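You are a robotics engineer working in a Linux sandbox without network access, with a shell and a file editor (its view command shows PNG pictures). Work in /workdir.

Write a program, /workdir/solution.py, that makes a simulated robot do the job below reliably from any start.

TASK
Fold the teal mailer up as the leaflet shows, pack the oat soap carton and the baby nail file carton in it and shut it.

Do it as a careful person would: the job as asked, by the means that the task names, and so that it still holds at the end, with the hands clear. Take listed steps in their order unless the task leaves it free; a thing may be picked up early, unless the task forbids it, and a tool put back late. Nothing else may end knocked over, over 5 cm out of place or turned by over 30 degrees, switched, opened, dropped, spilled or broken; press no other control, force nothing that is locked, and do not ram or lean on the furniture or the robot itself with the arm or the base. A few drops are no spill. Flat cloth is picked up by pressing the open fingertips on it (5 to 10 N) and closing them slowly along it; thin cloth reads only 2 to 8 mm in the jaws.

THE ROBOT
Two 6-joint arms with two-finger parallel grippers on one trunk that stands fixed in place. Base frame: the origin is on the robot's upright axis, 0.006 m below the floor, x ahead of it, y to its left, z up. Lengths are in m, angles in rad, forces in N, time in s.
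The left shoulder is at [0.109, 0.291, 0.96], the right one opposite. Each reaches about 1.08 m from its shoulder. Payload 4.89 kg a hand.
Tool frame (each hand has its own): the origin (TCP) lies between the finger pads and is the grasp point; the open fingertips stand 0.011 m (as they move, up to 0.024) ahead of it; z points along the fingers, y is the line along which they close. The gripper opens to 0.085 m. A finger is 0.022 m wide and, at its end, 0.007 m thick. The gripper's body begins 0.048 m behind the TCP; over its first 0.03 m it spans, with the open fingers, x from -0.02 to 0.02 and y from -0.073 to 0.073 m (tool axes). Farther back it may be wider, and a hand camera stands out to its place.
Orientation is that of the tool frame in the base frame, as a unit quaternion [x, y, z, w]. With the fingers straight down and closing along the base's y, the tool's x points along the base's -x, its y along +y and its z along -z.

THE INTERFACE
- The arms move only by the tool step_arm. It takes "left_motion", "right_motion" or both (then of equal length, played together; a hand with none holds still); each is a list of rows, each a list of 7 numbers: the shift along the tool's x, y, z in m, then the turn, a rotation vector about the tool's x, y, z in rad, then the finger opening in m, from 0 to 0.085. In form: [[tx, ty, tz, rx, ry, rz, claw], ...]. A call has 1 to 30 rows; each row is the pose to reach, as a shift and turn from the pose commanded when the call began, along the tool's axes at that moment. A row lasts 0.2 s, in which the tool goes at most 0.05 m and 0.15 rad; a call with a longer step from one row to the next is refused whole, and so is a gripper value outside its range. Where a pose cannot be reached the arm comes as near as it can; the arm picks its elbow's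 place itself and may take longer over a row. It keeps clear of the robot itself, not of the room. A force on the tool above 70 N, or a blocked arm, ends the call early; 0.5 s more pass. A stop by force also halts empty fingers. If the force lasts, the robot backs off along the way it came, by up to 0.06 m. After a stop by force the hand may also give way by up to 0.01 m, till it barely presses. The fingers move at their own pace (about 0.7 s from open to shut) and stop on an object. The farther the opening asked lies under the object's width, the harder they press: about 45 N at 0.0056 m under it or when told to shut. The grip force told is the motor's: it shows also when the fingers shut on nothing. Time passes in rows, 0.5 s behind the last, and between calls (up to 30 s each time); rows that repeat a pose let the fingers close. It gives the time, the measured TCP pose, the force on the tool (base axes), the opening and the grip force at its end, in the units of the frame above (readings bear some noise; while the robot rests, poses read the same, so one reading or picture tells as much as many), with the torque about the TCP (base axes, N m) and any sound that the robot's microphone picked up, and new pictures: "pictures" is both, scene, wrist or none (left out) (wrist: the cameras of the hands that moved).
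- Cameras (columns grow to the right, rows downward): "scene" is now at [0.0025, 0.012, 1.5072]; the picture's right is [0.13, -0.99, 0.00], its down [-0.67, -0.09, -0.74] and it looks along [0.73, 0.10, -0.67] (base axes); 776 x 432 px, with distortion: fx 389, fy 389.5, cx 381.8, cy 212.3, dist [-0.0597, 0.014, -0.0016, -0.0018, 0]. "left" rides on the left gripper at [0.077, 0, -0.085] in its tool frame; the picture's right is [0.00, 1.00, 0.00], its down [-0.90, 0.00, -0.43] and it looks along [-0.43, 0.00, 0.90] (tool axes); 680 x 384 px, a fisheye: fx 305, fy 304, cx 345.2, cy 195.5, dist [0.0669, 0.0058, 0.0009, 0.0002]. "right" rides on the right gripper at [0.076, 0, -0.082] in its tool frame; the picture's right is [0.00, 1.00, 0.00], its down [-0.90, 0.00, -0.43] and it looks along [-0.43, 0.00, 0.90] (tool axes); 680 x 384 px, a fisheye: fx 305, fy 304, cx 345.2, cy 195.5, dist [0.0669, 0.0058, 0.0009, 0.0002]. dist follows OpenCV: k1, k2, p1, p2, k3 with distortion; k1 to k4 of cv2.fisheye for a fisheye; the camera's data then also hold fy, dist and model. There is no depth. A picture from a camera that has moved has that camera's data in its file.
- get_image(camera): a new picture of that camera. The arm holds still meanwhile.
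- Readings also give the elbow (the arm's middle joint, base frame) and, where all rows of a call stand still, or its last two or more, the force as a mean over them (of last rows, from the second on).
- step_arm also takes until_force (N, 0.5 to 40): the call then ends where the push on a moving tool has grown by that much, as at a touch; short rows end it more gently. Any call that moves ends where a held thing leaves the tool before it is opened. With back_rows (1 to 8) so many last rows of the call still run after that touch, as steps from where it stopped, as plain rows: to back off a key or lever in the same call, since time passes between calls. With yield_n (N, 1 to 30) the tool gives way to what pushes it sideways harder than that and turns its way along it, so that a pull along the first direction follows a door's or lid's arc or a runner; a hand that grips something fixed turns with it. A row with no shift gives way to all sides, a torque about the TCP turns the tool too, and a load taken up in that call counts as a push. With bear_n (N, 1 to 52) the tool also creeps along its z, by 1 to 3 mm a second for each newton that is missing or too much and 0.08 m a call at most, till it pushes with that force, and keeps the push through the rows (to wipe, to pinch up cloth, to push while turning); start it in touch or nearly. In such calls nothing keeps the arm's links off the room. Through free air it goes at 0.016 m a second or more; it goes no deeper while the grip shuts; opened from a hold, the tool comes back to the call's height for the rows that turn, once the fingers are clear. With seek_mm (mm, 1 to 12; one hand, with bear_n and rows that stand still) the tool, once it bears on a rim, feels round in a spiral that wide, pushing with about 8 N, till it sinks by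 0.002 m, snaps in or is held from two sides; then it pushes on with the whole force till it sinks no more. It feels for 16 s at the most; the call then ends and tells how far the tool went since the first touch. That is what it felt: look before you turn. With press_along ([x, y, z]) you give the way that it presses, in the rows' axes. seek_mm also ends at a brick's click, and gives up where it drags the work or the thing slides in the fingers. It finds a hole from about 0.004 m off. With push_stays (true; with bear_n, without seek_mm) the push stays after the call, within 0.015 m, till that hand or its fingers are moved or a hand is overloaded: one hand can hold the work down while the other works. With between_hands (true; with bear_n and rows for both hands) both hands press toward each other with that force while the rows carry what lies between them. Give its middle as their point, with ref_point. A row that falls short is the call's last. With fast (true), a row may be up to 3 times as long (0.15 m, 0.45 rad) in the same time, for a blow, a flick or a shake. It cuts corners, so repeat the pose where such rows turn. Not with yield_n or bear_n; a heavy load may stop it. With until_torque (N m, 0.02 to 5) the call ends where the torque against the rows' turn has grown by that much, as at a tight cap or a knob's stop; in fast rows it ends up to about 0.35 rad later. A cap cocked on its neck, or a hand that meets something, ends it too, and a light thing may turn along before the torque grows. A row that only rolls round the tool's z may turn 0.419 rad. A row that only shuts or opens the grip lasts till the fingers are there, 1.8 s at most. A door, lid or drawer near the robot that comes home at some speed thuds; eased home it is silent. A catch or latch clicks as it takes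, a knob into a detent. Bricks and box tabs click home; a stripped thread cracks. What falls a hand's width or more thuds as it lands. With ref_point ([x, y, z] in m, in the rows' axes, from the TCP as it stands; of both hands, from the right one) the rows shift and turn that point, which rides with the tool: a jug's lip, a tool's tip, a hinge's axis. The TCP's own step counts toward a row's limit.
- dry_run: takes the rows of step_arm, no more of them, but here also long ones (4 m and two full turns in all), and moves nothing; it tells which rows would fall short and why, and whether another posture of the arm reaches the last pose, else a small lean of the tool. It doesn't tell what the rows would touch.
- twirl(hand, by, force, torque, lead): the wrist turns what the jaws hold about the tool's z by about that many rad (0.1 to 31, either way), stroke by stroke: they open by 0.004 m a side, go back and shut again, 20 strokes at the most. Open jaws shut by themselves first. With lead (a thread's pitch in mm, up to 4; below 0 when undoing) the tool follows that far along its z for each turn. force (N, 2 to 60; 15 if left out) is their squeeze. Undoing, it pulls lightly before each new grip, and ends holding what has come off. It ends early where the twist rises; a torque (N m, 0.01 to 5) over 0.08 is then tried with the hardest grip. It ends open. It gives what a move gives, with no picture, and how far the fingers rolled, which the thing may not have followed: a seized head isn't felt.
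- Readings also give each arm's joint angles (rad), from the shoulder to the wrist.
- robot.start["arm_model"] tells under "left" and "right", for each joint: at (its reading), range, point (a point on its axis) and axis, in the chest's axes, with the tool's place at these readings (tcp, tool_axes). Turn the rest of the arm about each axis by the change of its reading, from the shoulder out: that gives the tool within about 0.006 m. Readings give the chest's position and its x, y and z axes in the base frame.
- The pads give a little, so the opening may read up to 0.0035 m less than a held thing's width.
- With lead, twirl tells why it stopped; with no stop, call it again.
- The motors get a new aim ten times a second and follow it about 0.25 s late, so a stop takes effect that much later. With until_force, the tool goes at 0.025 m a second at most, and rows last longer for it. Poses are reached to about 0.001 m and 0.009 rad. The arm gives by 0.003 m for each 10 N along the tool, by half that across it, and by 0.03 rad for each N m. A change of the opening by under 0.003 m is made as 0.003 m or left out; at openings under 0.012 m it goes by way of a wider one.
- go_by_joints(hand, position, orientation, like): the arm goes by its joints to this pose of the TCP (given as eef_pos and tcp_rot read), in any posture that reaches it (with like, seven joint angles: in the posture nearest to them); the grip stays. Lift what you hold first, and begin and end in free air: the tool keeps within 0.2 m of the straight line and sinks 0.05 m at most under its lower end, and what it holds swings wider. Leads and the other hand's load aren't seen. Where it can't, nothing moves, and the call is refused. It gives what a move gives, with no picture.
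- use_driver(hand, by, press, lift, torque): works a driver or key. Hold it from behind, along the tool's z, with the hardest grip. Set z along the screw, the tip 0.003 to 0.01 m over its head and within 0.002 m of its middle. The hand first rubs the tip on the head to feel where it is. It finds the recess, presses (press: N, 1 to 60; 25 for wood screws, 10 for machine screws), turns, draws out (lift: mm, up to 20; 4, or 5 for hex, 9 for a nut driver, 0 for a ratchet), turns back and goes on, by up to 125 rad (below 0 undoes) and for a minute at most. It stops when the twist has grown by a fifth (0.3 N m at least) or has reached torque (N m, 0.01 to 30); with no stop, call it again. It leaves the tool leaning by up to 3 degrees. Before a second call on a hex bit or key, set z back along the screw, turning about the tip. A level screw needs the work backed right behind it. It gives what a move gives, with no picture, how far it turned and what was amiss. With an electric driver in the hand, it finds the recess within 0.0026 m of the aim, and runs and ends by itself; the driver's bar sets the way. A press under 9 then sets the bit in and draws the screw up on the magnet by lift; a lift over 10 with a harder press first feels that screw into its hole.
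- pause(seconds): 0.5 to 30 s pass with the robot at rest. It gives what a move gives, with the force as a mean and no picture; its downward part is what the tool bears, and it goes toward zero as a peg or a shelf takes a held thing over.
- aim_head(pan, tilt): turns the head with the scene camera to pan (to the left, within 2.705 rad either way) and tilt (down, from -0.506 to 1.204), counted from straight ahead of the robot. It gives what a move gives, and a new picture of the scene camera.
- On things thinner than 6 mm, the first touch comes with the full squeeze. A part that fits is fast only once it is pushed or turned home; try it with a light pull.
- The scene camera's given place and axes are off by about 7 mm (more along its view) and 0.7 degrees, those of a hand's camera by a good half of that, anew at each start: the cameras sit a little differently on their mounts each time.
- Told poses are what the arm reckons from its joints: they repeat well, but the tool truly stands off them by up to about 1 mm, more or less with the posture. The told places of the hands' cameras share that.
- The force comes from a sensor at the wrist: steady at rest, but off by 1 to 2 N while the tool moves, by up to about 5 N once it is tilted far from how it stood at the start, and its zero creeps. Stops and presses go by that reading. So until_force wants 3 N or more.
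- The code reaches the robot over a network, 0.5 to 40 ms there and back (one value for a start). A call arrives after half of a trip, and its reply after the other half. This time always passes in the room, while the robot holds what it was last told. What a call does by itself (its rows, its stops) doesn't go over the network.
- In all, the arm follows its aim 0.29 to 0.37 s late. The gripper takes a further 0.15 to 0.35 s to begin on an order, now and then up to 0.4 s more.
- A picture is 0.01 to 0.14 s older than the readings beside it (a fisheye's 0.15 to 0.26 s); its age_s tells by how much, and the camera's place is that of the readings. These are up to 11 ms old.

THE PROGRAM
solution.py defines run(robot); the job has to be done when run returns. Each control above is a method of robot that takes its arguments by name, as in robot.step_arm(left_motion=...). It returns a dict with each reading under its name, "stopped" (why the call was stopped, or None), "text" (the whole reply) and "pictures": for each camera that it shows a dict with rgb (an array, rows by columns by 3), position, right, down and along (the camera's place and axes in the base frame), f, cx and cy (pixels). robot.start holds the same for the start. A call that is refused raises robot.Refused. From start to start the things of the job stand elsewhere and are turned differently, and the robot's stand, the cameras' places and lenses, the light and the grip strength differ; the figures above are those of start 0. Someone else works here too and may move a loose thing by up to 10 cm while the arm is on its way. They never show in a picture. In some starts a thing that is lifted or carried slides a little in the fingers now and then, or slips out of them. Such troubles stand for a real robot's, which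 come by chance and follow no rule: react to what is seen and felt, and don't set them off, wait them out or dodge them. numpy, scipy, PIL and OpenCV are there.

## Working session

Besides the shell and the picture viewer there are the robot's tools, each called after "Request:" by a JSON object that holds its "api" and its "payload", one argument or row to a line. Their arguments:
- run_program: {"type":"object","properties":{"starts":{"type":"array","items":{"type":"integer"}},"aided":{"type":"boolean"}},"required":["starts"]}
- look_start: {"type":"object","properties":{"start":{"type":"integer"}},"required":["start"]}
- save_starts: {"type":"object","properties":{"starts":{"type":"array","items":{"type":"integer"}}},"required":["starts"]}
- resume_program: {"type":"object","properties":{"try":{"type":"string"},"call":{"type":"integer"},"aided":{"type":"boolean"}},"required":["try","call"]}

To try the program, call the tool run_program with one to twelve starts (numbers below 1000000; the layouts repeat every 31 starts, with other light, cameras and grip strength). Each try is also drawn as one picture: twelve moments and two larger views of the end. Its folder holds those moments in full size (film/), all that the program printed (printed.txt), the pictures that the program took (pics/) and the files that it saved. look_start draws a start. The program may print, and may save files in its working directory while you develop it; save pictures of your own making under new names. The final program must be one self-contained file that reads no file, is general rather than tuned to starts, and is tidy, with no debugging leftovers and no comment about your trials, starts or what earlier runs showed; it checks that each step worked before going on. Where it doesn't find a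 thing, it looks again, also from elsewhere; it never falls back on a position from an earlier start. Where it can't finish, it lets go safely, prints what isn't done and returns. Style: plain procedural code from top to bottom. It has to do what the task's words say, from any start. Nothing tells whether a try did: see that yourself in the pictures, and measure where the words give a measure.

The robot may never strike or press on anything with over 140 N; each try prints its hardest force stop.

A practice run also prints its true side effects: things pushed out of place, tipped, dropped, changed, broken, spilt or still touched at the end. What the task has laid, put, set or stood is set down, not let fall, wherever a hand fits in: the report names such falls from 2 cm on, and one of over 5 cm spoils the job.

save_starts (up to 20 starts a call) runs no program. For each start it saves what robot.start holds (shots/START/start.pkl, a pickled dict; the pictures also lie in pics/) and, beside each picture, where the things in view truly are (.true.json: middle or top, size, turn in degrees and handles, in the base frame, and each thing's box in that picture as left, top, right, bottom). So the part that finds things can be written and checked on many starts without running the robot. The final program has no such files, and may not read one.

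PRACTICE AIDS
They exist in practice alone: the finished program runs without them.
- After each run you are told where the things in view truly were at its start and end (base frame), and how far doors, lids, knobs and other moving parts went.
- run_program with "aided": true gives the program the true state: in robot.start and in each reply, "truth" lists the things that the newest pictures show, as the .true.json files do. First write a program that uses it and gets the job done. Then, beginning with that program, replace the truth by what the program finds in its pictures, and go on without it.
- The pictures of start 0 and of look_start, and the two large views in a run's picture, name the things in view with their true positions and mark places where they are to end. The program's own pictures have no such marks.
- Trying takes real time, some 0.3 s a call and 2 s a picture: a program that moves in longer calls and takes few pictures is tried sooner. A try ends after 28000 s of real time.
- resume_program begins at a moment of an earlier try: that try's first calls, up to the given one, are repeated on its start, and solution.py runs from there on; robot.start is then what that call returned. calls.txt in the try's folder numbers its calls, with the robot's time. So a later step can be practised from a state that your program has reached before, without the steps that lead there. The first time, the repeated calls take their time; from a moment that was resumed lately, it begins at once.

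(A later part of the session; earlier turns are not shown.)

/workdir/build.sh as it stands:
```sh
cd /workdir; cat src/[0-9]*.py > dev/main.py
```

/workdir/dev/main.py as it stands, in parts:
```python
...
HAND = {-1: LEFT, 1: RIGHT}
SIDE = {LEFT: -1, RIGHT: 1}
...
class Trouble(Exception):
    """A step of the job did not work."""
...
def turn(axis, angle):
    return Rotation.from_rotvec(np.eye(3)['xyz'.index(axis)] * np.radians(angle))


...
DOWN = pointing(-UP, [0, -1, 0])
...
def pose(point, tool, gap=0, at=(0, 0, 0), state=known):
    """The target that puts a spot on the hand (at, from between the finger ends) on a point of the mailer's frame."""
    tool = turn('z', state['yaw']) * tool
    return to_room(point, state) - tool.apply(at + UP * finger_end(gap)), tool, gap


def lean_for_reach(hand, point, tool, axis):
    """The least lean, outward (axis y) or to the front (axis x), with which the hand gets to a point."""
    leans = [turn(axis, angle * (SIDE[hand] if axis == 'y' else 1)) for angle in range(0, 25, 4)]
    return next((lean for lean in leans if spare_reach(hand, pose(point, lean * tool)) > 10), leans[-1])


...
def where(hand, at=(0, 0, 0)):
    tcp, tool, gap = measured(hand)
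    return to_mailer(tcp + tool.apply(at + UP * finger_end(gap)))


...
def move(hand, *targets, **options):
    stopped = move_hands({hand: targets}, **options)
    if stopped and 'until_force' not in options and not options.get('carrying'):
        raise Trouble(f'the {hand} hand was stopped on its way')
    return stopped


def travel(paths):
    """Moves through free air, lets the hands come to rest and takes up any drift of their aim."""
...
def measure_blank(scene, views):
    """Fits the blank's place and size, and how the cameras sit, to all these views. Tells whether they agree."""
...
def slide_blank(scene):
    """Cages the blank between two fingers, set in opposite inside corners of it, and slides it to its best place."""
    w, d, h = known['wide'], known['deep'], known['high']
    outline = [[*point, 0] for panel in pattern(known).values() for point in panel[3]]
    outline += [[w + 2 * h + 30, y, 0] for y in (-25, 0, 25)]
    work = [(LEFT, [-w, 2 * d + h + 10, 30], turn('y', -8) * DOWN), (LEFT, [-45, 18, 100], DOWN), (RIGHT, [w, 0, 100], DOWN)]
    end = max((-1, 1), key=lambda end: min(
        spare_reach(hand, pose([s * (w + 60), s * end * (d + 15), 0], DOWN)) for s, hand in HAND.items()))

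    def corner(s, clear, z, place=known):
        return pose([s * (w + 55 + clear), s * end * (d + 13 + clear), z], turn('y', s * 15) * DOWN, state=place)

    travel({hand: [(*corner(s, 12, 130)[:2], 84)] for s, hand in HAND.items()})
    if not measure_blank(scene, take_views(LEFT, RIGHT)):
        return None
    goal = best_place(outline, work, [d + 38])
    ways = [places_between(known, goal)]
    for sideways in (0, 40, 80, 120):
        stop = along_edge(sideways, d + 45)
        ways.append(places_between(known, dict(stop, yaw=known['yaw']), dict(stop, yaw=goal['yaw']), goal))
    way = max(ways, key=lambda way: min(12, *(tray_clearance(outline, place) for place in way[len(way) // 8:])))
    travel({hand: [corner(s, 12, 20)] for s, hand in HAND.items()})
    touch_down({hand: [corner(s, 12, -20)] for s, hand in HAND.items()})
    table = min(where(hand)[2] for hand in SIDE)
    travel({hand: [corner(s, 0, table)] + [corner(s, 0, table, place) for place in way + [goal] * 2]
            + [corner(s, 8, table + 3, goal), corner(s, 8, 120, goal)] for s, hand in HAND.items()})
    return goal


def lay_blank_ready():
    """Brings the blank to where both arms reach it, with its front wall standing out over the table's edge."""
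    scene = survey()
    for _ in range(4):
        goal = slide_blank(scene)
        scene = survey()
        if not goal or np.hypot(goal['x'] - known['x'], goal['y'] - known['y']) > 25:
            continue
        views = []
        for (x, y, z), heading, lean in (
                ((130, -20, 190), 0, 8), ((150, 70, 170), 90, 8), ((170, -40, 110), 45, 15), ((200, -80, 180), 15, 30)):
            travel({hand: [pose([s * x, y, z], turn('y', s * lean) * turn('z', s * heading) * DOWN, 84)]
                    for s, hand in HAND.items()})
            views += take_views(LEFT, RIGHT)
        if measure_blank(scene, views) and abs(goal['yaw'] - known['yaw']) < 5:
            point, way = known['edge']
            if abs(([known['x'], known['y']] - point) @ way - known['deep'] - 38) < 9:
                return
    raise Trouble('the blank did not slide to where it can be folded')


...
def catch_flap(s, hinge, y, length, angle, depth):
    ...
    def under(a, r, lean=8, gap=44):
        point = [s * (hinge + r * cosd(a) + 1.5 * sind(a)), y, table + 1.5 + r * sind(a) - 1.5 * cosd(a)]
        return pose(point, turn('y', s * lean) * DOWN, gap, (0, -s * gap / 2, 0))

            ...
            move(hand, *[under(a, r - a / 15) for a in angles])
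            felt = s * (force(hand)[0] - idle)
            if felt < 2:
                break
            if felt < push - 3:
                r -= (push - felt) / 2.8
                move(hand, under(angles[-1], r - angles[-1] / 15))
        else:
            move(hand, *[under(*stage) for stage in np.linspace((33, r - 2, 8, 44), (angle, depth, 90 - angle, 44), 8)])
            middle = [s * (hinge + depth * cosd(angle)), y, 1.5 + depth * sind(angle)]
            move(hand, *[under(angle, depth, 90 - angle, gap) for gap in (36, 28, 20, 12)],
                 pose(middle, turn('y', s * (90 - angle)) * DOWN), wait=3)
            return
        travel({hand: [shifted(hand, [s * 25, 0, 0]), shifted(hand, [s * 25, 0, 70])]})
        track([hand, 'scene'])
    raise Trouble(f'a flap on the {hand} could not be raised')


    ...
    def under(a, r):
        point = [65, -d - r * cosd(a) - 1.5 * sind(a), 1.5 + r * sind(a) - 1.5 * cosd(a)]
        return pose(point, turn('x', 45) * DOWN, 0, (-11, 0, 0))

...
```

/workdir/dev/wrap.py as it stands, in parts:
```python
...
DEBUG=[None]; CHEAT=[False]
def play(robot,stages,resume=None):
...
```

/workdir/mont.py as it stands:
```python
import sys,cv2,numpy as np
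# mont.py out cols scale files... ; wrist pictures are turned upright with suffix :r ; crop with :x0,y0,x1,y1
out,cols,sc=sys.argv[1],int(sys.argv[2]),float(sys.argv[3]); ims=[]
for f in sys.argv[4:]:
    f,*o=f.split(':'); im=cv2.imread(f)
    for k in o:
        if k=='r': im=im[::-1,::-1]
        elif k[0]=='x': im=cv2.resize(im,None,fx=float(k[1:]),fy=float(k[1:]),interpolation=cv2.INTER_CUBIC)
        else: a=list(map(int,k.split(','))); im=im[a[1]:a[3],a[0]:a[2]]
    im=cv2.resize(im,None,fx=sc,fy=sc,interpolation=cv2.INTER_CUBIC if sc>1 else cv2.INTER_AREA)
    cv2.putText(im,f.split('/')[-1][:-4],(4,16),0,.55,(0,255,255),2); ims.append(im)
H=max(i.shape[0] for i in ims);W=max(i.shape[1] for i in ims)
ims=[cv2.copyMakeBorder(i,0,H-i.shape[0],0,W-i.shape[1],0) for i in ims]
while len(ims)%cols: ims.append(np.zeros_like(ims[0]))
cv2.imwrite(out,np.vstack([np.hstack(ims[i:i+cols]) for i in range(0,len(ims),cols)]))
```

Request:
{"api": "run_program", "payload": {
  "starts": [30,1],
  "aided": true
}}

```text
start 30: the program ran to its end; ended at 128 s after 82 calls; force stops 0; side effects: gift box is still touched; gift box front is still touched; picture: runs/037_start30/film.png
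truly, at the start (base frame, m): teal mailer middle [0.729, 0.426, 0.733], turned -107.0 degrees; oat soap carton middle [0.897, 0.058, 0.746], turned 140.0 degrees; teal mailer inside top [0.733, 0.425, 0.735], turned -107.0 degrees; baby nail file carton middle [0.827, 0.117, 0.744], turned 140.0 degrees; teal mailer right front ear middle [0.612, 0.343, 0.733], turned to -0.0 degrees (shut 90.0, open 0.0); teal mailer front wall middle [0.645, 0.453, 0.733], turned to -0.0 degrees (shut 90.0, open 0.0); teal mailer right outer wall middle [0.692, 0.307, 0.733], turned to 0.0 degrees (shut 90.0, open 0.0); teal mailer right wall top middle [0.681, 0.274, 0.733], turned to -0.0 degrees (shut 90.0, open 0.0); teal mailer right inner wall middle [0.671, 0.241, 0.733], turned to -0.0 degrees (shut 90.0, open 0.0); teal mailer left front ear middle [0.68, 0.562, 0.733], turned to -0.0 degrees (shut 90.0, open 0.0); gift tray middle [0.862, 0.087, 0.736], turned 140.0 degrees
truly, at the end (base frame, m): teal mailer middle [0.671, 0.351, 0.733], turned -84.0 degrees; oat soap carton middle [0.897, 0.058, 0.746], turned 140.0 degrees; teal mailer inside top [0.675, 0.352, 0.735], turned -84.0 degrees; baby nail file carton middle [0.827, 0.117, 0.744], turned 140.0 degrees; teal mailer front wall middle [0.583, 0.343, 0.733], turned to 0.0 degrees (shut 90.0, open 0.0); teal mailer left lid wing middle [0.832, 0.471, 0.76], turned to 28.1 degrees (shut 90.0, open 0.0); teal mailer right front ear middle [0.596, 0.228, 0.733], turned to 0.0 degrees (shut 90.0, open 0.0); teal mailer right outer wall middle [0.683, 0.227, 0.733], turned to 0.0 degrees (shut 90.0, open 0.0); teal mailer right wall top middle [0.687, 0.192, 0.733], turned to 0.0 degrees (shut 90.0, open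 0.0); teal mailer back wall middle [0.758, 0.36, 0.737], turned to 7.4 degrees (shut 90.0, open 0.0); teal mailer left back ear middle [0.745, 0.474, 0.737], turned to 0.1 degrees (shut 90.0, open 0.0); teal mailer right back ear middle [0.768, 0.246, 0.737], turned to 0.0 degrees (shut 90.0, open 0.0); teal mailer right inner wall middle [0.69, 0.158, 0.733], turned to 0.0 degrees (shut 90.0, open 0.0); teal mailer lid middle [0.843, 0.369, 0.749], turned to 1.2 degrees (shut 90.0, open 0.0); teal mailer tuck flap middle [0.925, 0.377, 0.762], turned to 0.2 degrees (shut 90.0, open 0.0); teal mailer left front ear middle [0.573, 0.457, 0.733], turned to 0.0 degrees (shut 90.0, open 0.0)
truly, parts that move: teal mailer right front ear turns from 90 (shut) to 0 (open) degrees: -0 at the start, -0 to -0 on the way, 0 at the end; teal mailer front wall turns from 90 (shut) to 0 (open) degrees: -0 at the start, -0 to -0 on the way, 0 at the end; teal mailer right outer wall turns from 90 (shut) to 0 (open) degrees: 0 at the start, 0 to 0 on the way, 0 at the end; teal mailer right wall top turns from 90 (shut) to 0 (open) degrees: -0 at the start, -0 to -0 on the way, 0 at the end; teal mailer right inner wall turns from 90 (shut) to 0 (open) degrees: -0 at the start, -0 to -0 on the way, 0 at the end; teal mailer left front ear turns from 90 (shut) to 0 (open) degrees: -0 at the start, -0 to -0 on the way, 0 at the end; teal mailer left inner wall turns from 90 (shut) to 0 (open) degrees: -0 at the start, -0 to 0.1 on the way, 0.1 at the end; teal mailer left wall top turns from 90 (shut) to 0 (open) degrees: -0 at the start, -0 to 0.1 on the way, 0.1 at the end

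start 1: the program ran to its end; ended at 121 s after 74 calls; force stops 0; side effects: none; picture: runs/037_start1/film.png
truly, at the start (base frame, m): teal mailer middle [0.728, -0.158, 0.734], turned -135.0 degrees; oat soap carton middle [0.726, -0.555, 0.747], turned 90.0 degrees; teal mailer inside top [0.731, -0.161, 0.735], turned -135.0 degrees; baby nail file carton middle [0.726, -0.466, 0.745], turned 90.0 degrees; teal mailer front wall middle [0.666, -0.096, 0.734], turned to -0.0 degrees (shut 90.0, open 0.0); teal mailer right inner wall middle [0.592, -0.296, 0.734], turned to -0.0 degrees (shut 90.0, open 0.0); teal mailer right front ear middle [0.586, -0.179, 0.734], turned to -0.0 degrees (shut 90.0, open 0.0); teal mailer left front ear middle [0.748, -0.015, 0.734], turned to -0.0 degrees (shut 90.0, open 0.0); gift tray middle [0.726, -0.511, 0.737], turned 90.0 degrees; teal mailer right wall top middle [0.616, -0.271, 0.734], turned to -0.0 degrees (shut 90.0, open 0.0); teal mailer right outer wall middle [0.64, -0.247, 0.734], turned to 0.0 degrees (shut 90.0, open 0.0); teal mailer right back ear middle [0.709, -0.3, 0.734], turned to 0.0 degrees (shut 90.0, open 0.0); teal mailer left outer wall middle [0.816, -0.069, 0.734], turned to 0.0 degrees (shut 90.0, open 0.0); teal mailer right lid wing middle [0.779, -0.356, 0.734], turned to 0.0 degrees (shut 90.0, open 0.0); teal mailer left wall top middle [0.841, -0.044, 0.734], turned to -0.0 degrees (shut 90.0, open 0.0); teal mailer left inner wall middle [0.865, -0.02, 0.734], turned to -0.0 degrees (shut 90.0, open 0.0)
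truly, at the end (base frame, m): teal mailer middle [0.735, -0.003, 0.734], turned -99.0 degrees; oat soap carton middle [0.726, -0.555, 0.747], turned 90.0 degrees; teal mailer inside top [0.739, -0.004, 0.735], turned -99.0 degrees; baby nail file carton middle [0.726, -0.466, 0.745], turned 90.0 degrees; teal mailer left inner wall middle [0.767, 0.188, 0.734], turned to 0.0 degrees (shut 90.0, open 0.0); teal mailer right inner wall middle [0.704, -0.195, 0.734], turned to 0.0 degrees (shut 90.0, open 0.0); teal mailer left wall top middle [0.761, 0.154, 0.734], turned to -0.0 degrees (shut 90.0, open 0.0); teal mailer left front ear middle [0.669, 0.124, 0.734], turned to 0.0 degrees (shut 90.0, open 0.0); teal mailer right front ear middle [0.631, -0.103, 0.734], turned to 0.0 degrees (shut 90.0, open 0.0); teal mailer right wall top middle [0.71, -0.161, 0.734], turned to 0.2 degrees (shut 90.0, open 0.0); teal mailer left outer wall middle [0.756, 0.12, 0.734], turned to 0.0 degrees (shut 90.0, open 0.0); teal mailer right outer wall middle [0.715, -0.127, 0.734], turned to 0.0 degrees (shut 90.0, open 0.0); teal mailer left back ear middle [0.84, 0.096, 0.734], turned to 0.0 degrees (shut 90.0, open 0.0); teal mailer right back ear middle [0.802, -0.131, 0.734], turned to -0.0 degrees (shut 90.0, open 0.0); teal mailer front wall middle [0.649, 0.011, 0.734], turned to -0.0 degrees (shut 90.0, open 0.0); teal mailer back wall middle [0.822, -0.018, 0.734], turned to 0.0 degrees (shut 90.0, open 0.0)
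truly, parts that move: teal mailer front wall turns from 90 (shut) to 0 (open) degrees: -0 at the start, -0 to -0 on the way, -0 at the end; teal mailer right inner wall turns from 90 (shut) to 0 (open) degrees: -0 at the start, -0 to -0 on the way, 0 at the end; teal mailer right front ear turns from 90 (shut) to 0 (open) degrees: -0 at the start, -0 to -0 on the way, 0 at the end; teal mailer left front ear turns from 90 (shut) to 0 (open) degrees: -0 at the start, -0 to -0 on the way, 0 at the end; teal mailer right wall top turns from 90 (shut) to 0 (open) degrees: -0 at the start, -0 to 0.2 on the way, 0.2 at the end; teal mailer right outer wall turns from 90 (shut) to 0 (open) degrees: 0 at the start, 0 to 0 on the way, 0 at the end; teal mailer right back ear turns from 90 (shut) to 0 (open) degrees: 0 at the start, 0 to 0 on the way, -0 at the end; teal mailer left outer wall turns from 90 (shut) to 0 (open) degrees: 0 at the start, 0 to 0 on the way, 0 at the end
```

```bash
cd /workdir; cat runs/037_start30/log.txt | cut -c1-260; grep -E "==|TRACK|FAIL|reach|heard" runs/037_start1/log.txt | cut -c1-260
```

```text
== place @0 t=0 real=0
1 survey:582 
3 slide_blank:659 l[-164.5 80.6 142.5] F[-0.3 0.7 -0.1] g85.1 r[164.5 -83.2 142.4] F[-1.1 0.7 -0.2] g85.1 M[11.4 17.9 3.9 -0.4 0. ]
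6 slide_blank:668 l[-161. 81.5 19.7] F[-0.7 0.6 -0.2] g0.0 r[159.8 -82.1 20.3] F[-0.6 0.7 -0.2] g0.0 M[-0.2 -2.1 0.5 0.6 0. ]
7 slide_blank:669 l[-161.2 81.5 1.7] F[-0.5 0.7 0.4] g0.0 r[159.7 -82.3 2.3] F[-1. 0.3 -0.6] g0.0 STOP 
8 slide_blank:671 l[-81.3 -27.2 120.8] F[-0.2 0.5 0.2] g0.0 r[267.7 -47. 119.7] F[0.1 1. -0.5] g0.0 M[89.1 -35.7 0.5 23.6 0. ]
9 survey:582 l[-43.4 -307.4 321.6] F[-0.3 -0.2 -0. ] g84.3 r[1024.6 28.5 317.8] F[-0.4 0.8 -0.1] g84.0 
10 survey:582 r[1024.3 29.4 321.1] F[-0.6 0.7 -0.8] g84.0 
12 lay_blank_ready:687 l[-129.1 -20. 190.7] F[-0.2 0.6 0.5] g84.3 r[131.6 -17.6 189.5] F[-0.2 1.3 -0.2] g84.0 M[-1.1 -1.3 0.4 -0.1 0. ]
13 lay_blank_ready:687 r[129.9 -20.2 190.2] F[0.1 1.6 -0.3] g84.0 
16 lay_blank_ready:687 l[-147.4 62.4 171.7] F[0.4 0.4 0.5] g84.3 r[147.6 53.4 172.7] F[-0.6 0.5 -0.6] g84.0 right hand out of reach, : row 11 (row 11: joint 3 at its end (1 is at the shoulder); short by 0.009 m and 0.122 rad) 
17 lay_blank_ready:687 l[-148.7 66. 170.9] F[0.6 0.5 0. ] g84.3 r[148.8 56.3 171.3] F[-0.1 0.4 0.1] g84.0 right hand out of reach, : row 1 (row 1: joint 3 at its end (1 is at the shoulder); short by 0.006 m and 0.07 rad) 
18 lay_blank_ready:687 l[-149.2 68.4 170.3] F[0.7 0.5 0.2] g84.3 r[150.7 58.6 171.3] F[-1. 0.5 -1. ] g84.0 right hand out of reach, : row 1 (row 1: joint 3 at its end (1 is at the shoulder); short by 0.005 m and 0.052 rad) 
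19 lay_blank_ready:687 l[-149.5 69.3 170.3] F[0.3 0.6 0.1] g84.3 r[151.4 59.6 170.8] F[-0.5 1.4 -0.5] g84.0 right hand out of reach, : row 1 (row 1: joint 3 at its end (1 is at the shoulder); short by 0.004 m and 0.035 rad) 
20 lay_blank_ready:687 l[-149.6 70. 170.7] F[0.2 0.2 0.6] g84.3 r[151.7 60.9 169.6] F[0. 1.2 0. ] g84.0 right hand out of reach, : row 1 (row 1: joint 3 at its end (1 is at the shoulder); short by 0.01 m and 0.087 rad) 
21 lay_blank_ready:687 l[-149.6 69.9 170.7] F[0. 0.3 0.4] g84.3 r[152.1 61.2 169.8] F[-0.9 1. -1.2] g84.0 right hand out of reach, : row 1 (row 1: joint 3 at its end (1 is at the shoulder); short by 0.009 m and 0.07 rad) 
22 lay_blank_ready:687 l[-149.6 70. 170.6] F[-0.1 0.4 0.6] g84.3 r[152. 61.4 169.7] F[-0.6 0.8 -0.5] g84.0 right hand out of reach, : row 1 (row 1: joint 3 at its end (1 is at the shoulder); short by 0.009 m and 0.07 rad) 
23 lay_blank_ready:687 r[152.9 62.2 169.1] F[0.1 0.9 0.5] g84.0 right hand out of reach, : row 1 (row 1: joint 3 at its end (1 is at the shoulder); short by 0.009 m and 0.052 rad) 
24 lay_blank_ready:687 r[153. 62.2 169.2] F[-0.8 1.4 0.1] g84.0 right hand out of reach, : row 1 (row 1: joint 3 at its end (1 is at the shoulder); short by 0.008 m and 0.052 rad) 
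25 lay_blank_ready:687 r[153. 62.2 169.2] F[-0.2 1.3 -0.3] g84.0 right hand out of reach, : row 1 (row 1: joint 3 at its end (1 is at the shoulder); short by 0.008 m and 0.052 rad) 
28 lay_blank_ready:687 l[-170.5 -40. 110. ] F[0.2 0.8 0.3] g84.3 r[169.6 -39.4 110. ] F[-0.2 1.1 -0.7] g84.0 
31 lay_blank_ready:687 l[-199.5 -80. 180.3] F[0.2 1.4 0.2] g84.3 r[199.9 -79.4 179.6] F[0.2 1.3 -0.8] g84.0 
34 extra:9 r[300.8 131.1 169.8] F[-0.5 0.6 -0. ] g84.0 M[0.1 0.4 -0.6 -0.2 0. ]
36 extra:9 r[321.5 157.6 119.7] F[-0.7 0.4 0.2] g84.0 
38 withdraw:546 r[200.7 -80. 179.9] F[0.7 0.9 -1. ] g84.0 
== walls @38 t=60 real=86
39 hold_down:528 r[45.3 -30.2 17.6] F[-0.8 0.2 -0.7] g59.8 
40 hold_down:529 r[45.2 -30.2 8.4] F[-0.5 0.7 1.2] g59.8 STOP 
41 hold_down:531 r[45.2 -29.9 7.2] F[5.3 -6.5 32. ] g63.7 
43 TRACK 0.98 M[0.2 0.3 -0.6 -0.2 0. ]
44 catch_flap:716 l[-122.2 185.9 12.2] F[-0.2 0.5 -0.1] g44.4 
45 catch_flap:717 l[-122.3 186. 3.7] F[0.2 0.4 0.1] g44.4 STOP 
46 catch_flap:720 l[-112.9 186.4 3.6] F[-4.4 0.9 0.2] g44.8 
47 catch_flap:720 l[-112.6 186.4 3.5] F[-7.5 0.6 0.2] g45.1 
48 catch_flap:720 l[-112. 186.7 3.9] F[-8.9 0.4 0. ] g45.1 
49 catch_flap:726 l[-110.9 186.8 12.1] F[-8.8 2.6 0. ] g45.1 lw=10
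50 catch_flap:726 l[-108.2 187.1 21.7] F[-9.5 1.4 1.3] g45.1 lw=20
51 catch_flap:726 l[-103.8 187. 30.3] F[-9.6 2.1 3.7] g45.1 lw=31
52 catch_flap:734 l[-94.6 187.5 50.7] F[-35.7 -7.8 35.3] g47.6 lw=48
53 catch_flap:736 l[-102.7 188.1 38.8] F[-19.7 -3.3 35.7] g2.8 lw=60
54 fold_back_wall:757 l[-93.4 13.6 120.7] F[-0.7 3. 18.7] g7.3 M[0.3 1.2 -0.6 -0.2 0. ] lw=74 back=82 lid=15
55 fold_back_wall:757 l[-93.5 13.5 120.6] F[-0.6 2.8 18.2] g7.3 
56 fold_back_wall:758 l[-94.6 87.2 130.2] F[1. 1.3 -0.1] g50.0 lw=41 back=40 lid=4
57 fold_back_wall:759 l[-199.8 -80.1 179.6] F[-0.1 1.3 0.3] g84.0 
58 withdraw:545 r[45. -29.4 16.5] F[-1. 0.5 -0.4] g59.8 STOP stopped in row 3 (right hand): the held thing left the tool 
59 withdraw:545 r[45.2 -30.1 43.8] F[-1.1 0.6 -0.7] g59.8 
60 withdraw:546 r[200.1 -80.2 180.9] F[0.8 0.9 -1. ] g84.0 
63 TRACK 0.98 M[0.2 0.6 -0.6 0.3 0. ]
64 hold_down:528 r[44.7 -29.7 17.4] F[-0.6 0.5 -0.4] g59.8 
65 hold_down:529 r[44.9 -29.8 8.1] F[-0.8 0.4 1.3] g59.8 STOP 
66 hold_down:531 r[44.6 -29.7 7.4] F[4.6 -5.8 31.9] g63.7 
68 TRACK 0.97 M[0.3 0.2 -0.6 0.2 0. ]
69 catch_flap:716 l[-122.4 186. 11.8] F[0.4 1.3 0.8] g44.1 lw=30 lid=0 back=1
70 catch_flap:717 l[-122.5 186.3 3.8] F[-0.3 1.1 1.6] g44.1 STOP lw=14
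71 catch_flap:720 l[-111.8 186.1 3.5] F[-2. 0.1 2.1] g44.1 lw=26
72 catch_flap:720 l[-108.6 185.2 3.4] F[-1.3 0.6 2. ] g44.1 
73 catch_flap:720 l[-104.9 185.4 3.6] F[-1.5 0.8 2.1] g44.1 
74 catch_flap:720 l[-101.3 185.4 3.3] F[-2.1 1.2 2.4] g44.1 lw=32
75 catch_flap:726 l[-96.7 185.7 8.6] F[-1.2 0.6 0.2] g44.1 lw=39 back=3
76 catch_flap:739 l[-122.2 186. 78.9] F[-0.2 0.4 0.2] g44.1 lw=28 back=7
79 see M[7.2 -8.9 -0.6 -1.8 0. ]
FAILED walls Trouble('the mailer does not look as it should')
80 see M[4.5 1.7 -0.6 -0.8 0. ]
== place @0 t=0 real=0
FAILED place Trouble('the blank did not slide to where it can be folded')
```

```bash
cd /workdir; for r in $(grep -l " 93 " runs/*/log.txt | tail -3); do echo $r; grep -B7 -A2 " 93 " $r | cut -c1-200; done; for r in $(grep -l "^[0-9]* 100 " runs/*/log.txt | tail -2); do echo $r;  grep -B3 -A6 "^[0-9]* 100 " $r| cut -c1-200; done; grep -v "lay_blank_ready" runs/037_start1/log.txt | cut -c1-200 | sed 's/F\[[^]]*\]//g'
```

```text
runs/023_start17/log.txt
5  l[-210.5  -0.3  4.6] F[-0.2 -0.6 1.2] g44.9 STOP bw=60 fw=69 lbe=84 lfe=84 rbe=82 rfe=83 
z 1.5933313825493562
6  l[-201.2  -0.   4.6] F[-3.  0.2 0.3] g44.9  bw=60 fw=69 lbe=84 lfe=84 rbe=82 rfe=83 
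7  l[-200.2  0.   5. ] F[-10.8 -1.1 -0.4] g45.6  bw=60 fw=69 lbe=84 lfe=84 rbe=82 rfe=83 
8 9 l[-199.6  0.1  13.6] F[-10.4  1.  0.5] g45.6  bw=60 fw=69 lbe=84 lfe=84 liw=4 lwt=4 rbe=82 rfe=83 
9 21 l[-196.1  0.1  26.5] F[-10.5  0.  2. ] g45.6  bw=60 fw=69 lbe=84 lfe=84 liw=11 lwt=10 rbe=82 rfe=83 
10 33 l[-190.5  0.1  37.7] F[-11.6  0.8  4.6] g46.0  bw=60 fw=69 lbe=84 lfe=84 liw=19 lwt=14 rbe=82 rfe=83 
11 93 l[-138.8  -0.3  50. ] F[-1.9 -0.2 0.6] g44.9  bw=60 fw=69 lbe=84 lfe=84 liw=83 llw=50 lwt=10 rbe=82 rfe=83 
12 pinch l[-162.9  -0.1  41.8] F[0.3 2.1 0.8] g2.7  bw=60 fw=69 lbe=84 lfe=84 liw=80 llw=50 lwt=9 rbe=82 rfe=83 M[-0.  1.  2.] -91.0 0
13 up l[-94.6  0.3 110.5] F[-1.9 2.9 0.5] g3.1  bw=60 fw=69 lbe=89 lfe=89 liw=5 llw=50 low=89 lwt=-3 rbe=82 rfe=83 
runs/030_start17/log.txt
11  r[211.5  0.4  5.3] F[0.2 -0.9 2. ] g44.1 STOP bw=87 fw=88 lbe=90 lfe=90 liw=88 low=90 lwt=92 rbe=78 rfe=80 
z 2.3547491606900057
12  r[201.5  0.2  5.3] F[7.9 -1.4 1.8] g44.9  bw=87 fw=88 lbe=90 lfe=90 liw=88 low=90 lwt=92 rbe=78 rfe=80 
13  r[201.3  0.5  5.6] F[10.2 -0.5 0.6] g45.2  bw=87 fw=88 lbe=90 lfe=90 liw=88 low=90 lwt=92 rbe=78 rfe=80 M[0. 0. 2.] -91.0 0
14 9 r[200.5  0.5 14.4] F[10.4 0.4 0.4] g45.2  bw=87 fw=88 lbe=90 lfe=90 liw=88 low=90 lwt=92 rbe=78 rfe=80 riw=4 rwt=4 
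15 21 r[196.9  0.3 27. ] F[11. -0.7 2.8] g45.2  bw=87 fw=88 lbe=90 lfe=90 liw=88 low=90 lwt=92 rbe=78 rfe=80 riw=11 rwt=10 
16 33 r[191.6  0.6 38.4] F[12.1 -1.3 5.2] g45.2  bw=87 fw=88 lbe=90 lfe=90 liw=88 low=90 lwt=92 rbe=78 rfe=80 riw=18 rwt=14 
17 93 r[137.5 -0.1 51.4] F[2.2 -0.1 1.8] g44.1  bw=87 fw=88 lbe=90 lfe=90 liw=88 low=90 lwt=92 rbe=78 rfe=80 riw=87 rwt=9 
18 pinch r[163.1 -0.1 41.9] F[1. -0.4 1.5] g3.1  bw=87 fw=88 lbe=90 lfe=90 liw=88 low=90 lwt=92 rbe=78 rfe=80 riw=82 rwt=8 
19 up r[93.9 -0.6 110.7] F[1. -1.6 0.7] g2.7  bw=87 fw=87 lfe=90 liw=88 low=90 lwt=92 rbe=90 rfe=90 riw=3 row=90 rwt=-3 M[-0.  1.  2.] -91.0 0
runs/017_start17/log.txt
6  l[-104.4 186.8  3.7] F[0. -0.6 1.1] g82.3 STOP  
z 0.9799414542798199
7  l[-94. 186.1  3.6] F[-6.5 2.5 0.4] g83.1   
8 100 l[-37. 185.6 34.6] F[-1.5 -0.6 1.3] g82.3  llw=97 M[1. 1. 2.] -92.0 0
9 pinch l[-81.1 185.4 23.8] F[1.3 0.1 0.6] g2.7  llw=90 
10 46 l[-82.1 148.5 96.3] F[-0.8 2.6 -6.8] g2.7  bw=37 llw=90 l=-5 M[0. 0. 3.] -92.0 1
11 95 l[-84.1 63.6 133.2] F[-3.5 8.5 -8.6] g3.1  bw=88 llw=89 l=-24 M[-1. -1.  2.] -91.0 0
12 137 l[-83.4 11.6 118.6] F[-4.  6.7 0. ] g2.7  bw=129 llw=89 l=-56 M[-0.9 -2.   2. ] -91.0 0
12  r[44.1 -30.2  9. ] F[2.5 -2.4 34.5] g61.6  bw=129 llw=89 l=-56 
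13 80 l[-81.9 87.9 130.3] F[-0.2 0.4 -9.4] g2.7  bw=79 llw=90 l=-25 M[0. 0. 2.] -92.0 0
== place @0 t=0 real=0
1 survey:582 
3 slide_blank:659 l[-163.1 -82. 141.9]  g85.1 r[164. 82.1 141.7]  g85.1 M[3.4 -4.7 10.5 0.4 0. ]
6 slide_blank:668 l[-160.6 -81.5 20.4]  g0.0 r[161. 82.3 19.9]  g0.0 M[-0. 2.9 -0.2 -0.2 0. ]
7 slide_blank:669 l[-160.6 -81.7 0.8]  g0.0 r[160.9 82.5 0.2]  g0.0 STOP 
8 slide_blank:671 l[-173.2 -265.9 119.3]  g0.0 r[-24.5 48.2 120.3]  g0.0 M[-99.2 -50.5 -0.2 19.8 0. ]
9 survey:582 l[-312.1 -700.8 277.3]  g84.0 r[480.8 88.6 276.8]  g84.0 
11 slide_blank:659 l[-164. -81. 141.2]  g84.0 r[163.4 81.2 141.5]  g84.0 M[0.9 2.3 0.2 0.5 0. ]
14 slide_blank:668 l[-160.6 -81.2 20. ]  g0.0 r[160.5 80.5 20.1]  g0.0 M[-0.7 3.1 0. 0.5 0. ]
15 slide_blank:669 l[-160.6 -81.1 0.8]  g0.0 r[160.1 80.7 0.3]  g0.0 STOP 
16 slide_blank:671 l[-142.9 -177.2 120.5]  g0.0 r[102.2 72.3 120.1]  g0.0 M[-20.9 -26.6 0. 10.5 0. ]
17 survey:582 l[-418. -540.1 276.9]  g84.0 r[593.1 -57.5 276.4]  g84.4 
31 slide_blank:659 l[-163.2 -81.4 141.9]  g84.0 r[163.6 81.1 142.4]  g84.4 M[0.6 0. 0.1 0.3 0. ]
34 slide_blank:668 l[-160.5 -81.6 20.6]  g0.0 r[160.1 81.6 19.7]  g0.0 M[0.5 -0.2 0.9 0.3 0. ]
35 slide_blank:669 l[-160.4 -81. 1.7]  g0.0 r[160.4 81.4 1.4]  g0.0 STOP 
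36 slide_blank:671 l[-152.5 -122.8 119.7]  g0.0 r[132.6 78.5 119.4]  g0.0 M[-5.6 -8.1 0.9 5.3 0. ]
37 survey:582 l[-480.9 -434.8 277.9]  g84.4 r[597.5 -141.8 279.4]  g84.4 
38 survey:582 r[600.3 -139.1 278.3]  g84.4 
52 slide_blank:659 l[-163.2 -81.2 142.1]  g84.4 r[163.5 81. 142.1]  g84.4 M[0.4 -0. -0.5 0.5 0. ]
55 slide_blank:668 l[-160.7 -81.8 19.2]  g0.0 r[160.1 81.8 19.5]  g0.0 M[0.1 -0.6 0.4 0.5 0. ]
56 slide_blank:669 l[-160.7 -81.7 1.1]  g0.0 r[160.4 82.1 1.6]  g0.0 STOP 
57 slide_blank:671 l[-160. -102.2 120.2]  g0.0 r[139.2 75.5 120.2]  g0.0 M[-7.6 -3. 0.4 1.5 0. ]
58 survey:582 l[-508.2 -384.6 279.1]  g84.0 r[592.1 -182.6 277.2]  g84.4 
FAILED place Trouble('the blank did not slide to where it can be folded')
72 see M[0.1 -0.1 -0.8 0.3 0. ]
```

```bash
cd /workdir && cat > solution.py <<'E'
import sys; sys.path.insert(0,'/workdir/dev')
from wrap import *
from main import *
CHEAT[0]=True
t0=m.travel
def tr(paths):
    n=max(map(len,paths.values()))
    if n>8:
        DEBUG[0]='wrist'
        for i in (0,1,3,5): t0({h:p[i:i+(1 if i==0 else 2)] for h,p in paths.items()})
        raise SystemError
    t0(paths)
m.travel=tr
def run(robot):
    play(robot,[('place',lay_blank_ready)])
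E
```

```text
(no output)
```

Request:
{"api": "run_program", "payload": {
  "starts": [1],
  "aided": true
}}

```text
start 1: the program ran to its end; ended at 22 s after 14 calls; force stops 0; side effects: gift box left front ear is still touched; gift box right back ear is still touched; gift box right side is still touched; picture: runs/038_start1/film.png
truly, at the start (base frame, m): teal mailer middle [0.728, -0.158, 0.734], turned -135.0 degrees; oat soap carton middle [0.726, -0.555, 0.747], turned 90.0 degrees; teal mailer inside top [0.731, -0.161, 0.735], turned -135.0 degrees; baby nail file carton middle [0.726, -0.466, 0.745], turned 90.0 degrees; teal mailer front wall middle [0.666, -0.096, 0.734], turned to -0.0 degrees (shut 90.0, open 0.0); teal mailer right inner wall middle [0.592, -0.296, 0.734], turned to -0.0 degrees (shut 90.0, open 0.0); teal mailer right front ear middle [0.586, -0.179, 0.734], turned to -0.0 degrees (shut 90.0, open 0.0); teal mailer left front ear middle [0.748, -0.015, 0.734], turned to -0.0 degrees (shut 90.0, open 0.0); gift tray middle [0.726, -0.511, 0.737], turned 90.0 degrees; teal mailer right wall top middle [0.616, -0.271, 0.734], turned to -0.0 degrees (shut 90.0, open 0.0); teal mailer right outer wall middle [0.64, -0.247, 0.734], turned to 0.0 degrees (shut 90.0, open 0.0); teal mailer right back ear middle [0.709, -0.3, 0.734], turned to 0.0 degrees (shut 90.0, open 0.0); teal mailer left outer wall middle [0.816, -0.069, 0.734], turned to 0.0 degrees (shut 90.0, open 0.0); teal mailer right lid wing middle [0.779, -0.356, 0.734], turned to 0.0 degrees (shut 90.0, open 0.0); teal mailer left wall top middle [0.841, -0.044, 0.734], turned to -0.0 degrees (shut 90.0, open 0.0); teal mailer left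 inner wall middle [0.865, -0.02, 0.734], turned to -0.0 degrees (shut 90.0, open 0.0)
truly, at the end (base frame, m): teal mailer middle [0.737, -0.108, 0.734], turned -125.0 degrees; oat soap carton middle [0.726, -0.555, 0.747], turned 90.0 degrees; teal mailer inside top [0.74, -0.11, 0.735], turned -125.0 degrees; baby nail file carton middle [0.726, -0.466, 0.745], turned 90.0 degrees; teal mailer right back ear middle [0.743, -0.251, 0.734], turned to -0.0 degrees (shut 90.0, open 0.0); teal mailer left front ear middle [0.73, 0.036, 0.734], turned to -0.0 degrees (shut 90.0, open 0.0); teal mailer right outer wall middle [0.666, -0.211, 0.734], turned to -0.0 degrees (shut 90.0, open 0.0); teal mailer right wall top middle [0.646, -0.239, 0.734], turned to 0.1 degrees (shut 90.0, open 0.0); teal mailer right inner wall middle [0.626, -0.267, 0.734], turned to 0.0 degrees (shut 90.0, open 0.0); teal mailer left wall top middle [0.827, 0.024, 0.734], turned to 0.0 degrees (shut 90.0, open 0.0); teal mailer right lid wing middle [0.821, -0.294, 0.734], turned to 0.0 degrees (shut 90.0, open 0.0); teal mailer left outer wall middle [0.808, -0.005, 0.734], turned to 0.0 degrees (shut 90.0, open 0.0); teal mailer left inner wall middle [0.847, 0.052, 0.734], turned to 0.0 degrees (shut 90.0, open 0.0); teal mailer back wall middle [0.809, -0.158, 0.734], turned to 0.0 degrees (shut 90.0, open 0.0); teal mailer front wall middle [0.664, -0.058, 0.734], turned to -0.0 degrees (shut 90.0, open 0.0); teal mailer right front ear middle [0.6, -0.153, 0.734], turned to 0.0 degrees (shut 90.0, open 0.0)
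truly, parts that move: teal mailer front wall turns from 90 (shut) to 0 (open) degrees: -0 at the start, -0 to -0 on the way, -0 at the end; teal mailer right inner wall turns from 90 (shut) to 0 (open) degrees: -0 at the start, -0 to -0 on the way, 0 at the end; teal mailer right front ear turns from 90 (shut) to 0 (open) degrees: -0 at the start, -0 to -0 on the way, 0 at the end; teal mailer left front ear turns from 90 (shut) to 0 (open) degrees: -0 at the start, -0 to -0 on the way, -0 at the end; teal mailer right wall top turns from 90 (shut) to 0 (open) degrees: -0 at the start, -0 to 0.1 on the way, 0.1 at the end; teal mailer right outer wall turns from 90 (shut) to 0 (open) degrees: 0 at the start, 0 to 0 on the way, -0 at the end; teal mailer right back ear turns from 90 (shut) to 0 (open) degrees: 0 at the start, 0 to 0 on the way, -0 at the end; teal mailer left outer wall turns from 90 (shut) to 0 (open) degrees: 0 at the start, 0 to 0 on the way, 0 at the end
```

```bash
cd /workdir; D=$(ls -d runs/*|tail -1); head -12 $D/log.txt; python3 mont.py a.png 4 1.5 $(ls $D/pics/*_left.png | sed -n 3,6p | sed 's/$/:230,170,460,340/') $(ls $D/pics/*_right.png | sed -n 3,6p | sed 's/$/:230,170,460,340/')
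```

```text
== place @0 t=0 real=0
1 tr:12 
3 tr:12 l[-162.9 -81.8 142.3] F[0.6 0.9 1.4] g85.1 r[163.8 82. 141.9] F[0.2 -0.3 -0.3] g85.1 M[3.4 -4.7 10.5 0.4 0. ]
6 tr:12 l[-160.6 -81.5 20.2] F[0.7 0.6 0.9] g0.0 r[161. 82.3 19.8] F[0.6 -0.2 -0.6] g0.0 M[-0. 2.9 -0.3 -0.2 0. ]
7 slide_blank:669 l[-160.8 -81.4 0.6] F[0.5 0.2 2.1] g0.0 r[160.9 82.6 0.2] F[0.9 -0.5 0.3] g0.0 STOP 
8 tr:10 l[-148.6 -69.4 0.5] F[0. -0.4 2.6] g0.0 r[148. 68.5 0.4] F[0.6 0.2 0. ] g0.0 M[-1.5 1.4 -0.3 -0.2 0. ]
9 tr:10 l[-154.4 -101.6 0.8] F[0.5 0.8 1.6] g0.0 r[125.8 68. 2. ] F[3.3 0.1 5.3] g0.0 M[-11.4 -7. -0.3 2.8 0. ]
10 tr:10 l[-160.9 -132.1 0.6] F[1. 1.7 3.4] g0.0 r[101.1 65.3 2.5] F[4.2 0.1 7.9] g0.0 M[-25.5 -16.9 -0.3 6.8 0. ]
11 tr:10 l[-165.8 -161. 0.5] F[1. 2.1 3.5] g0.0 r[74.8 62. 2.5] F[4.8 0.8 10. ] g0.0 M[-41.8 -26. -0.3 9.8 0. ]
FAILED place Traceback (most recent call last):
 File "/workdir/dev/wrap.py", line 63, in play
 try: f()
```

View /workdir/a.png

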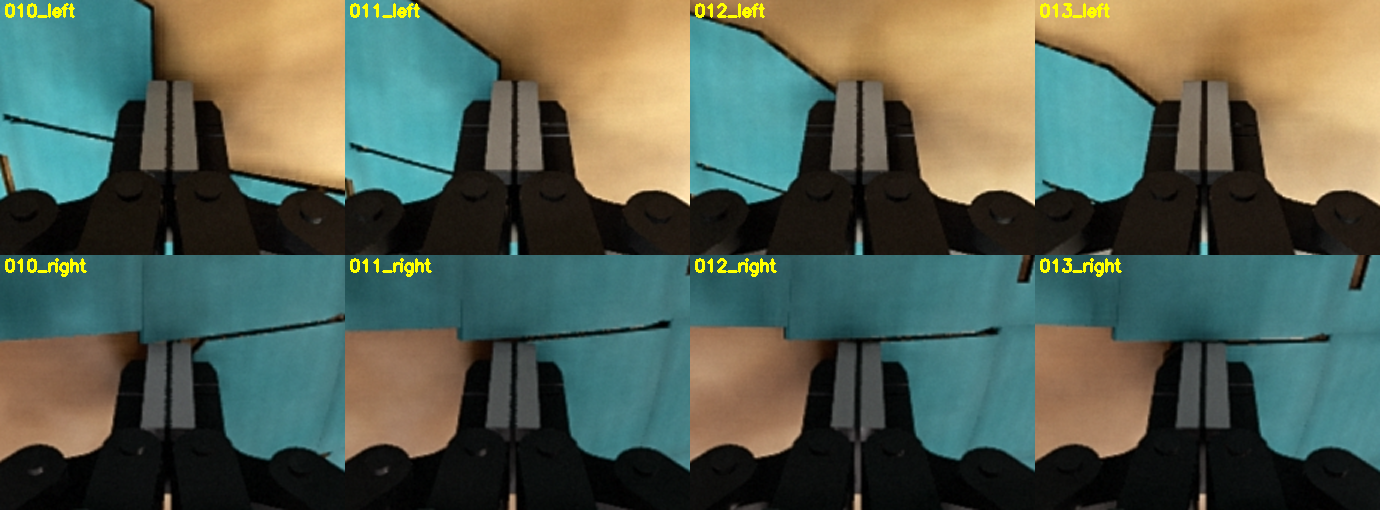

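```bash
cd /workdir && python3 - <<'E'
p='src/50_place.py'; s=open(p).read()
a=s.index("    def corner(s, clear"); b=s.index("    if not measure_blank(scene, take")
s=s[:a]+'''    tools = {s: turn('y', s * 8) * DOWN for s in HAND}
    tools = {s: lean_for_reach(HAND[s], [s * (w + 30), s * end * (d + 25), 40], tools[s], 'y') * tools[s] for s in HAND}

    def corner(s, clear, z, place=known):
        return pose([s * (w + 50 + clear), s * end * (d + 13 + clear), z], tools[s], 44, (0, -s * 22, 0), place)

    travel({hand: [pose([s * (w + 70), s * end * 40 - 40, 140], turn('y', s * 22) * DOWN, 84)] for s, hand in HAND.items()})
'''+s[b:]
s=s.replace("table = min(where(hand)[2] for hand in SIDE)","table = min(where(hand, (0, -s * 22, 0))[2] for s, hand in HAND.items()) - .3")
s=s.replace("((150, 70, 170), 90, 8)","((170, 30, 160), 90, 12)")
open(p,'w').write(s)
p='src/60_fold.py'; s=open(p).read()
s=s.replace("""            move(hand, *[under(*stage) for stage in np.linspace((33, r - 2, 8, 44), (angle, depth, 90 - angle, 44), 8)])
""","""            for a in range(39, 94, 6):
                move(hand, under(a, length - 6 - (a - 33) / 4))
            raise Trouble('x')
""")
open(p,'w').write(s)
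E
sh build.sh; cat > solution.py <<'E'
import sys; sys.path.insert(0,'/workdir/dev')
from wrap import *
from main import *
CHEAT[0]=True
def run(robot):
    DEBUG[0]='wrist'
    play(robot,[('walls',fold_walls_and_ears)],('037_start30',38))
E
sed -n 36,40p runs/037_start30/calls.txt
```

```text
36 56.8 s step_arm
37 56.8 s get_image
38 59.8 s step_arm
39 62.6 s step_arm
40 63.9 s step_arm
```

Request:
{"api": "resume_program", "payload": {
  "try": "037_start30",
  "call": 38,
  "aided": true
}}

```text
start 30: the program ran to its end; ended at 87 s after 25 calls; force stops 0; side effects: gift box is still touched; gift box front is still touched; gift box left dust is still touched; picture: runs/039_start30/film.png
truly, at the start (base frame, m): teal mailer middle [0.729, 0.426, 0.733], turned -107.0 degrees; oat soap carton middle [0.897, 0.058, 0.746], turned 140.0 degrees; teal mailer inside top [0.733, 0.425, 0.735], turned -107.0 degrees; baby nail file carton middle [0.827, 0.117, 0.744], turned 140.0 degrees; teal mailer right front ear middle [0.612, 0.343, 0.733], turned to -0.0 degrees (shut 90.0, open 0.0); teal mailer front wall middle [0.645, 0.453, 0.733], turned to -0.0 degrees (shut 90.0, open 0.0); teal mailer right outer wall middle [0.692, 0.307, 0.733], turned to 0.0 degrees (shut 90.0, open 0.0); teal mailer right wall top middle [0.681, 0.274, 0.733], turned to -0.0 degrees (shut 90.0, open 0.0); teal mailer right inner wall middle [0.671, 0.241, 0.733], turned to -0.0 degrees (shut 90.0, open 0.0); teal mailer left front ear middle [0.68, 0.562, 0.733], turned to -0.0 degrees (shut 90.0, open 0.0); gift tray middle [0.862, 0.087, 0.736], turned 140.0 degrees
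truly, at the end (base frame, m): teal mailer middle [0.67, 0.351, 0.733], turned -84.0 degrees; oat soap carton middle [0.897, 0.058, 0.746], turned 140.0 degrees; teal mailer inside top [0.674, 0.352, 0.735], turned -84.0 degrees; baby nail file carton middle [0.827, 0.117, 0.744], turned 140.0 degrees; teal mailer left lid wing middle [0.835, 0.451, 0.756], turned to 91.0 degrees (shut 90.0, open 0.0); teal mailer front wall middle [0.583, 0.342, 0.733], turned to 0.0 degrees (shut 90.0, open 0.0); teal mailer right front ear middle [0.596, 0.228, 0.733], turned to 0.0 degrees (shut 90.0, open 0.0); teal mailer right outer wall middle [0.683, 0.227, 0.733], turned to 0.0 degrees (shut 90.0, open 0.0); teal mailer lid middle [0.844, 0.37, 0.733], turned to 0.0 degrees (shut 90.0, open 0.0); teal mailer tuck flap middle [0.926, 0.378, 0.733], turned to 0.1 degrees (shut 90.0, open 0.0); teal mailer right wall top middle [0.687, 0.192, 0.733], turned to 0.0 degrees (shut 90.0, open 0.0); teal mailer left back ear middle [0.744, 0.475, 0.733], turned to 0.0 degrees (shut 90.0, open 0.0); teal mailer back wall middle [0.758, 0.36, 0.733], turned to -0.0 degrees (shut 90.0, open 0.0); teal mailer right back ear middle [0.768, 0.246, 0.733], turned to 0.0 degrees (shut 90.0, open 0.0); teal mailer right inner wall middle [0.69, 0.158, 0.733], turned to 0.0 degrees (shut 90.0, open 0.0); teal mailer left front ear middle [0.572, 0.456, 0.733], turned to 0.0 degrees (shut 90.0, open 0.0)
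truly, parts that move: teal mailer right front ear turns from 90 (shut) to 0 (open) degrees: -0 at the start, -0 to -0 on the way, 0 at the end; teal mailer front wall turns from 90 (shut) to 0 (open) degrees: -0 at the start, -0 to -0 on the way, 0 at the end; teal mailer right outer wall turns from 90 (shut) to 0 (open) degrees: 0 at the start, 0 to 0 on the way, 0 at the end; teal mailer right wall top turns from 90 (shut) to 0 (open) degrees: -0 at the start, -0 to -0 on the way, 0 at the end; teal mailer right inner wall turns from 90 (shut) to 0 (open) degrees: -0 at the start, -0 to -0 on the way, 0 at the end; teal mailer left front ear turns from 90 (shut) to 0 (open) degrees: -0 at the start, -0 to -0 on the way, 0 at the end; teal mailer left inner wall turns from 90 (shut) to 0 (open) degrees: -0 at the start, -0 to 0.1 on the way, 0.1 at the end; teal mailer left wall top turns from 90 (shut) to 0 (open) degrees: -0 at the start, -0 to 0.1 on the way, 0.1 at the end
```

```bash
cd /workdir; D=$(ls -d runs/*|tail -1); tail -18 $D/log.txt; python3 mont.py a.png 5 1.2 $(ls $D/pics/*_left.png | tail -11 | head -10 | sed 's/$/:270,170,480,340/')
```

```text
44 catch_flap:719 l[-121.8 186.6 11.7] F[-0.2 0.7 -0.1] g44.4 
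45 catch_flap:720 l[-122.8 185.9 3.5] F[-0.5 0.8 1.2] g44.4 STOP 
46 catch_flap:723 l[-112.9 186.1 3.3] F[-5.1 -0.8 1.6] g44.8 
47 catch_flap:723 l[-112.5 186.2 3.5] F[-9.9 1. 0.2] g45.1 
48 catch_flap:729 l[-111.5 186.5 11. ] F[-9.2 0.3 -0.1] g45.1 lw=8
49 catch_flap:729 l[-108.5 186.8 21.4] F[-9.4 2.9 1.5] g45.1 lw=20
50 catch_flap:729 l[-103.6 186.5 31. ] F[-9.2 1.4 3.4] g45.1 lw=31
51 catch_flap:738 l[-100.5 186.7 35.8] F[-8.4 0.4 3.8] g45.1 lw=38
52 catch_flap:738 l[-96.7 186.6 40. ] F[-9.6 -1.3 6.2] g45.1 lw=43
53 catch_flap:738 l[-93.4 186.4 43.3] F[-10.1 -1.7 7.9] g45.5 lw=48
54 catch_flap:738 l[-89.1 186.5 46.6] F[-11. -2.3 11.4] g45.5 lw=54
55 catch_flap:738 l[-85.5 186.8 48.9] F[-11. -3.4 14.7] g45.5 lw=59
56 catch_flap:738 l[-81.2 186.8 51.1] F[-11.6 -2.9 18.3] g45.5 lw=64
57 catch_flap:738 l[-76.3 186.6 53.3] F[-10.4 -3.8 22.1] g45.5 lw=70
58 catch_flap:738 l[-72.2 186.6 54.7] F[-9.8 -7.3 25.9] g45.5 lw=74
59 catch_flap:738 l[-63.3 186. 39.4] F[-1. 0.6 0.6] g44.8 lw=91
60 catch_flap:738 l[-59.4 186.3 39.5] F[-1.7 0.4 1.2] g44.4 
FAILED walls Trouble('x')
```

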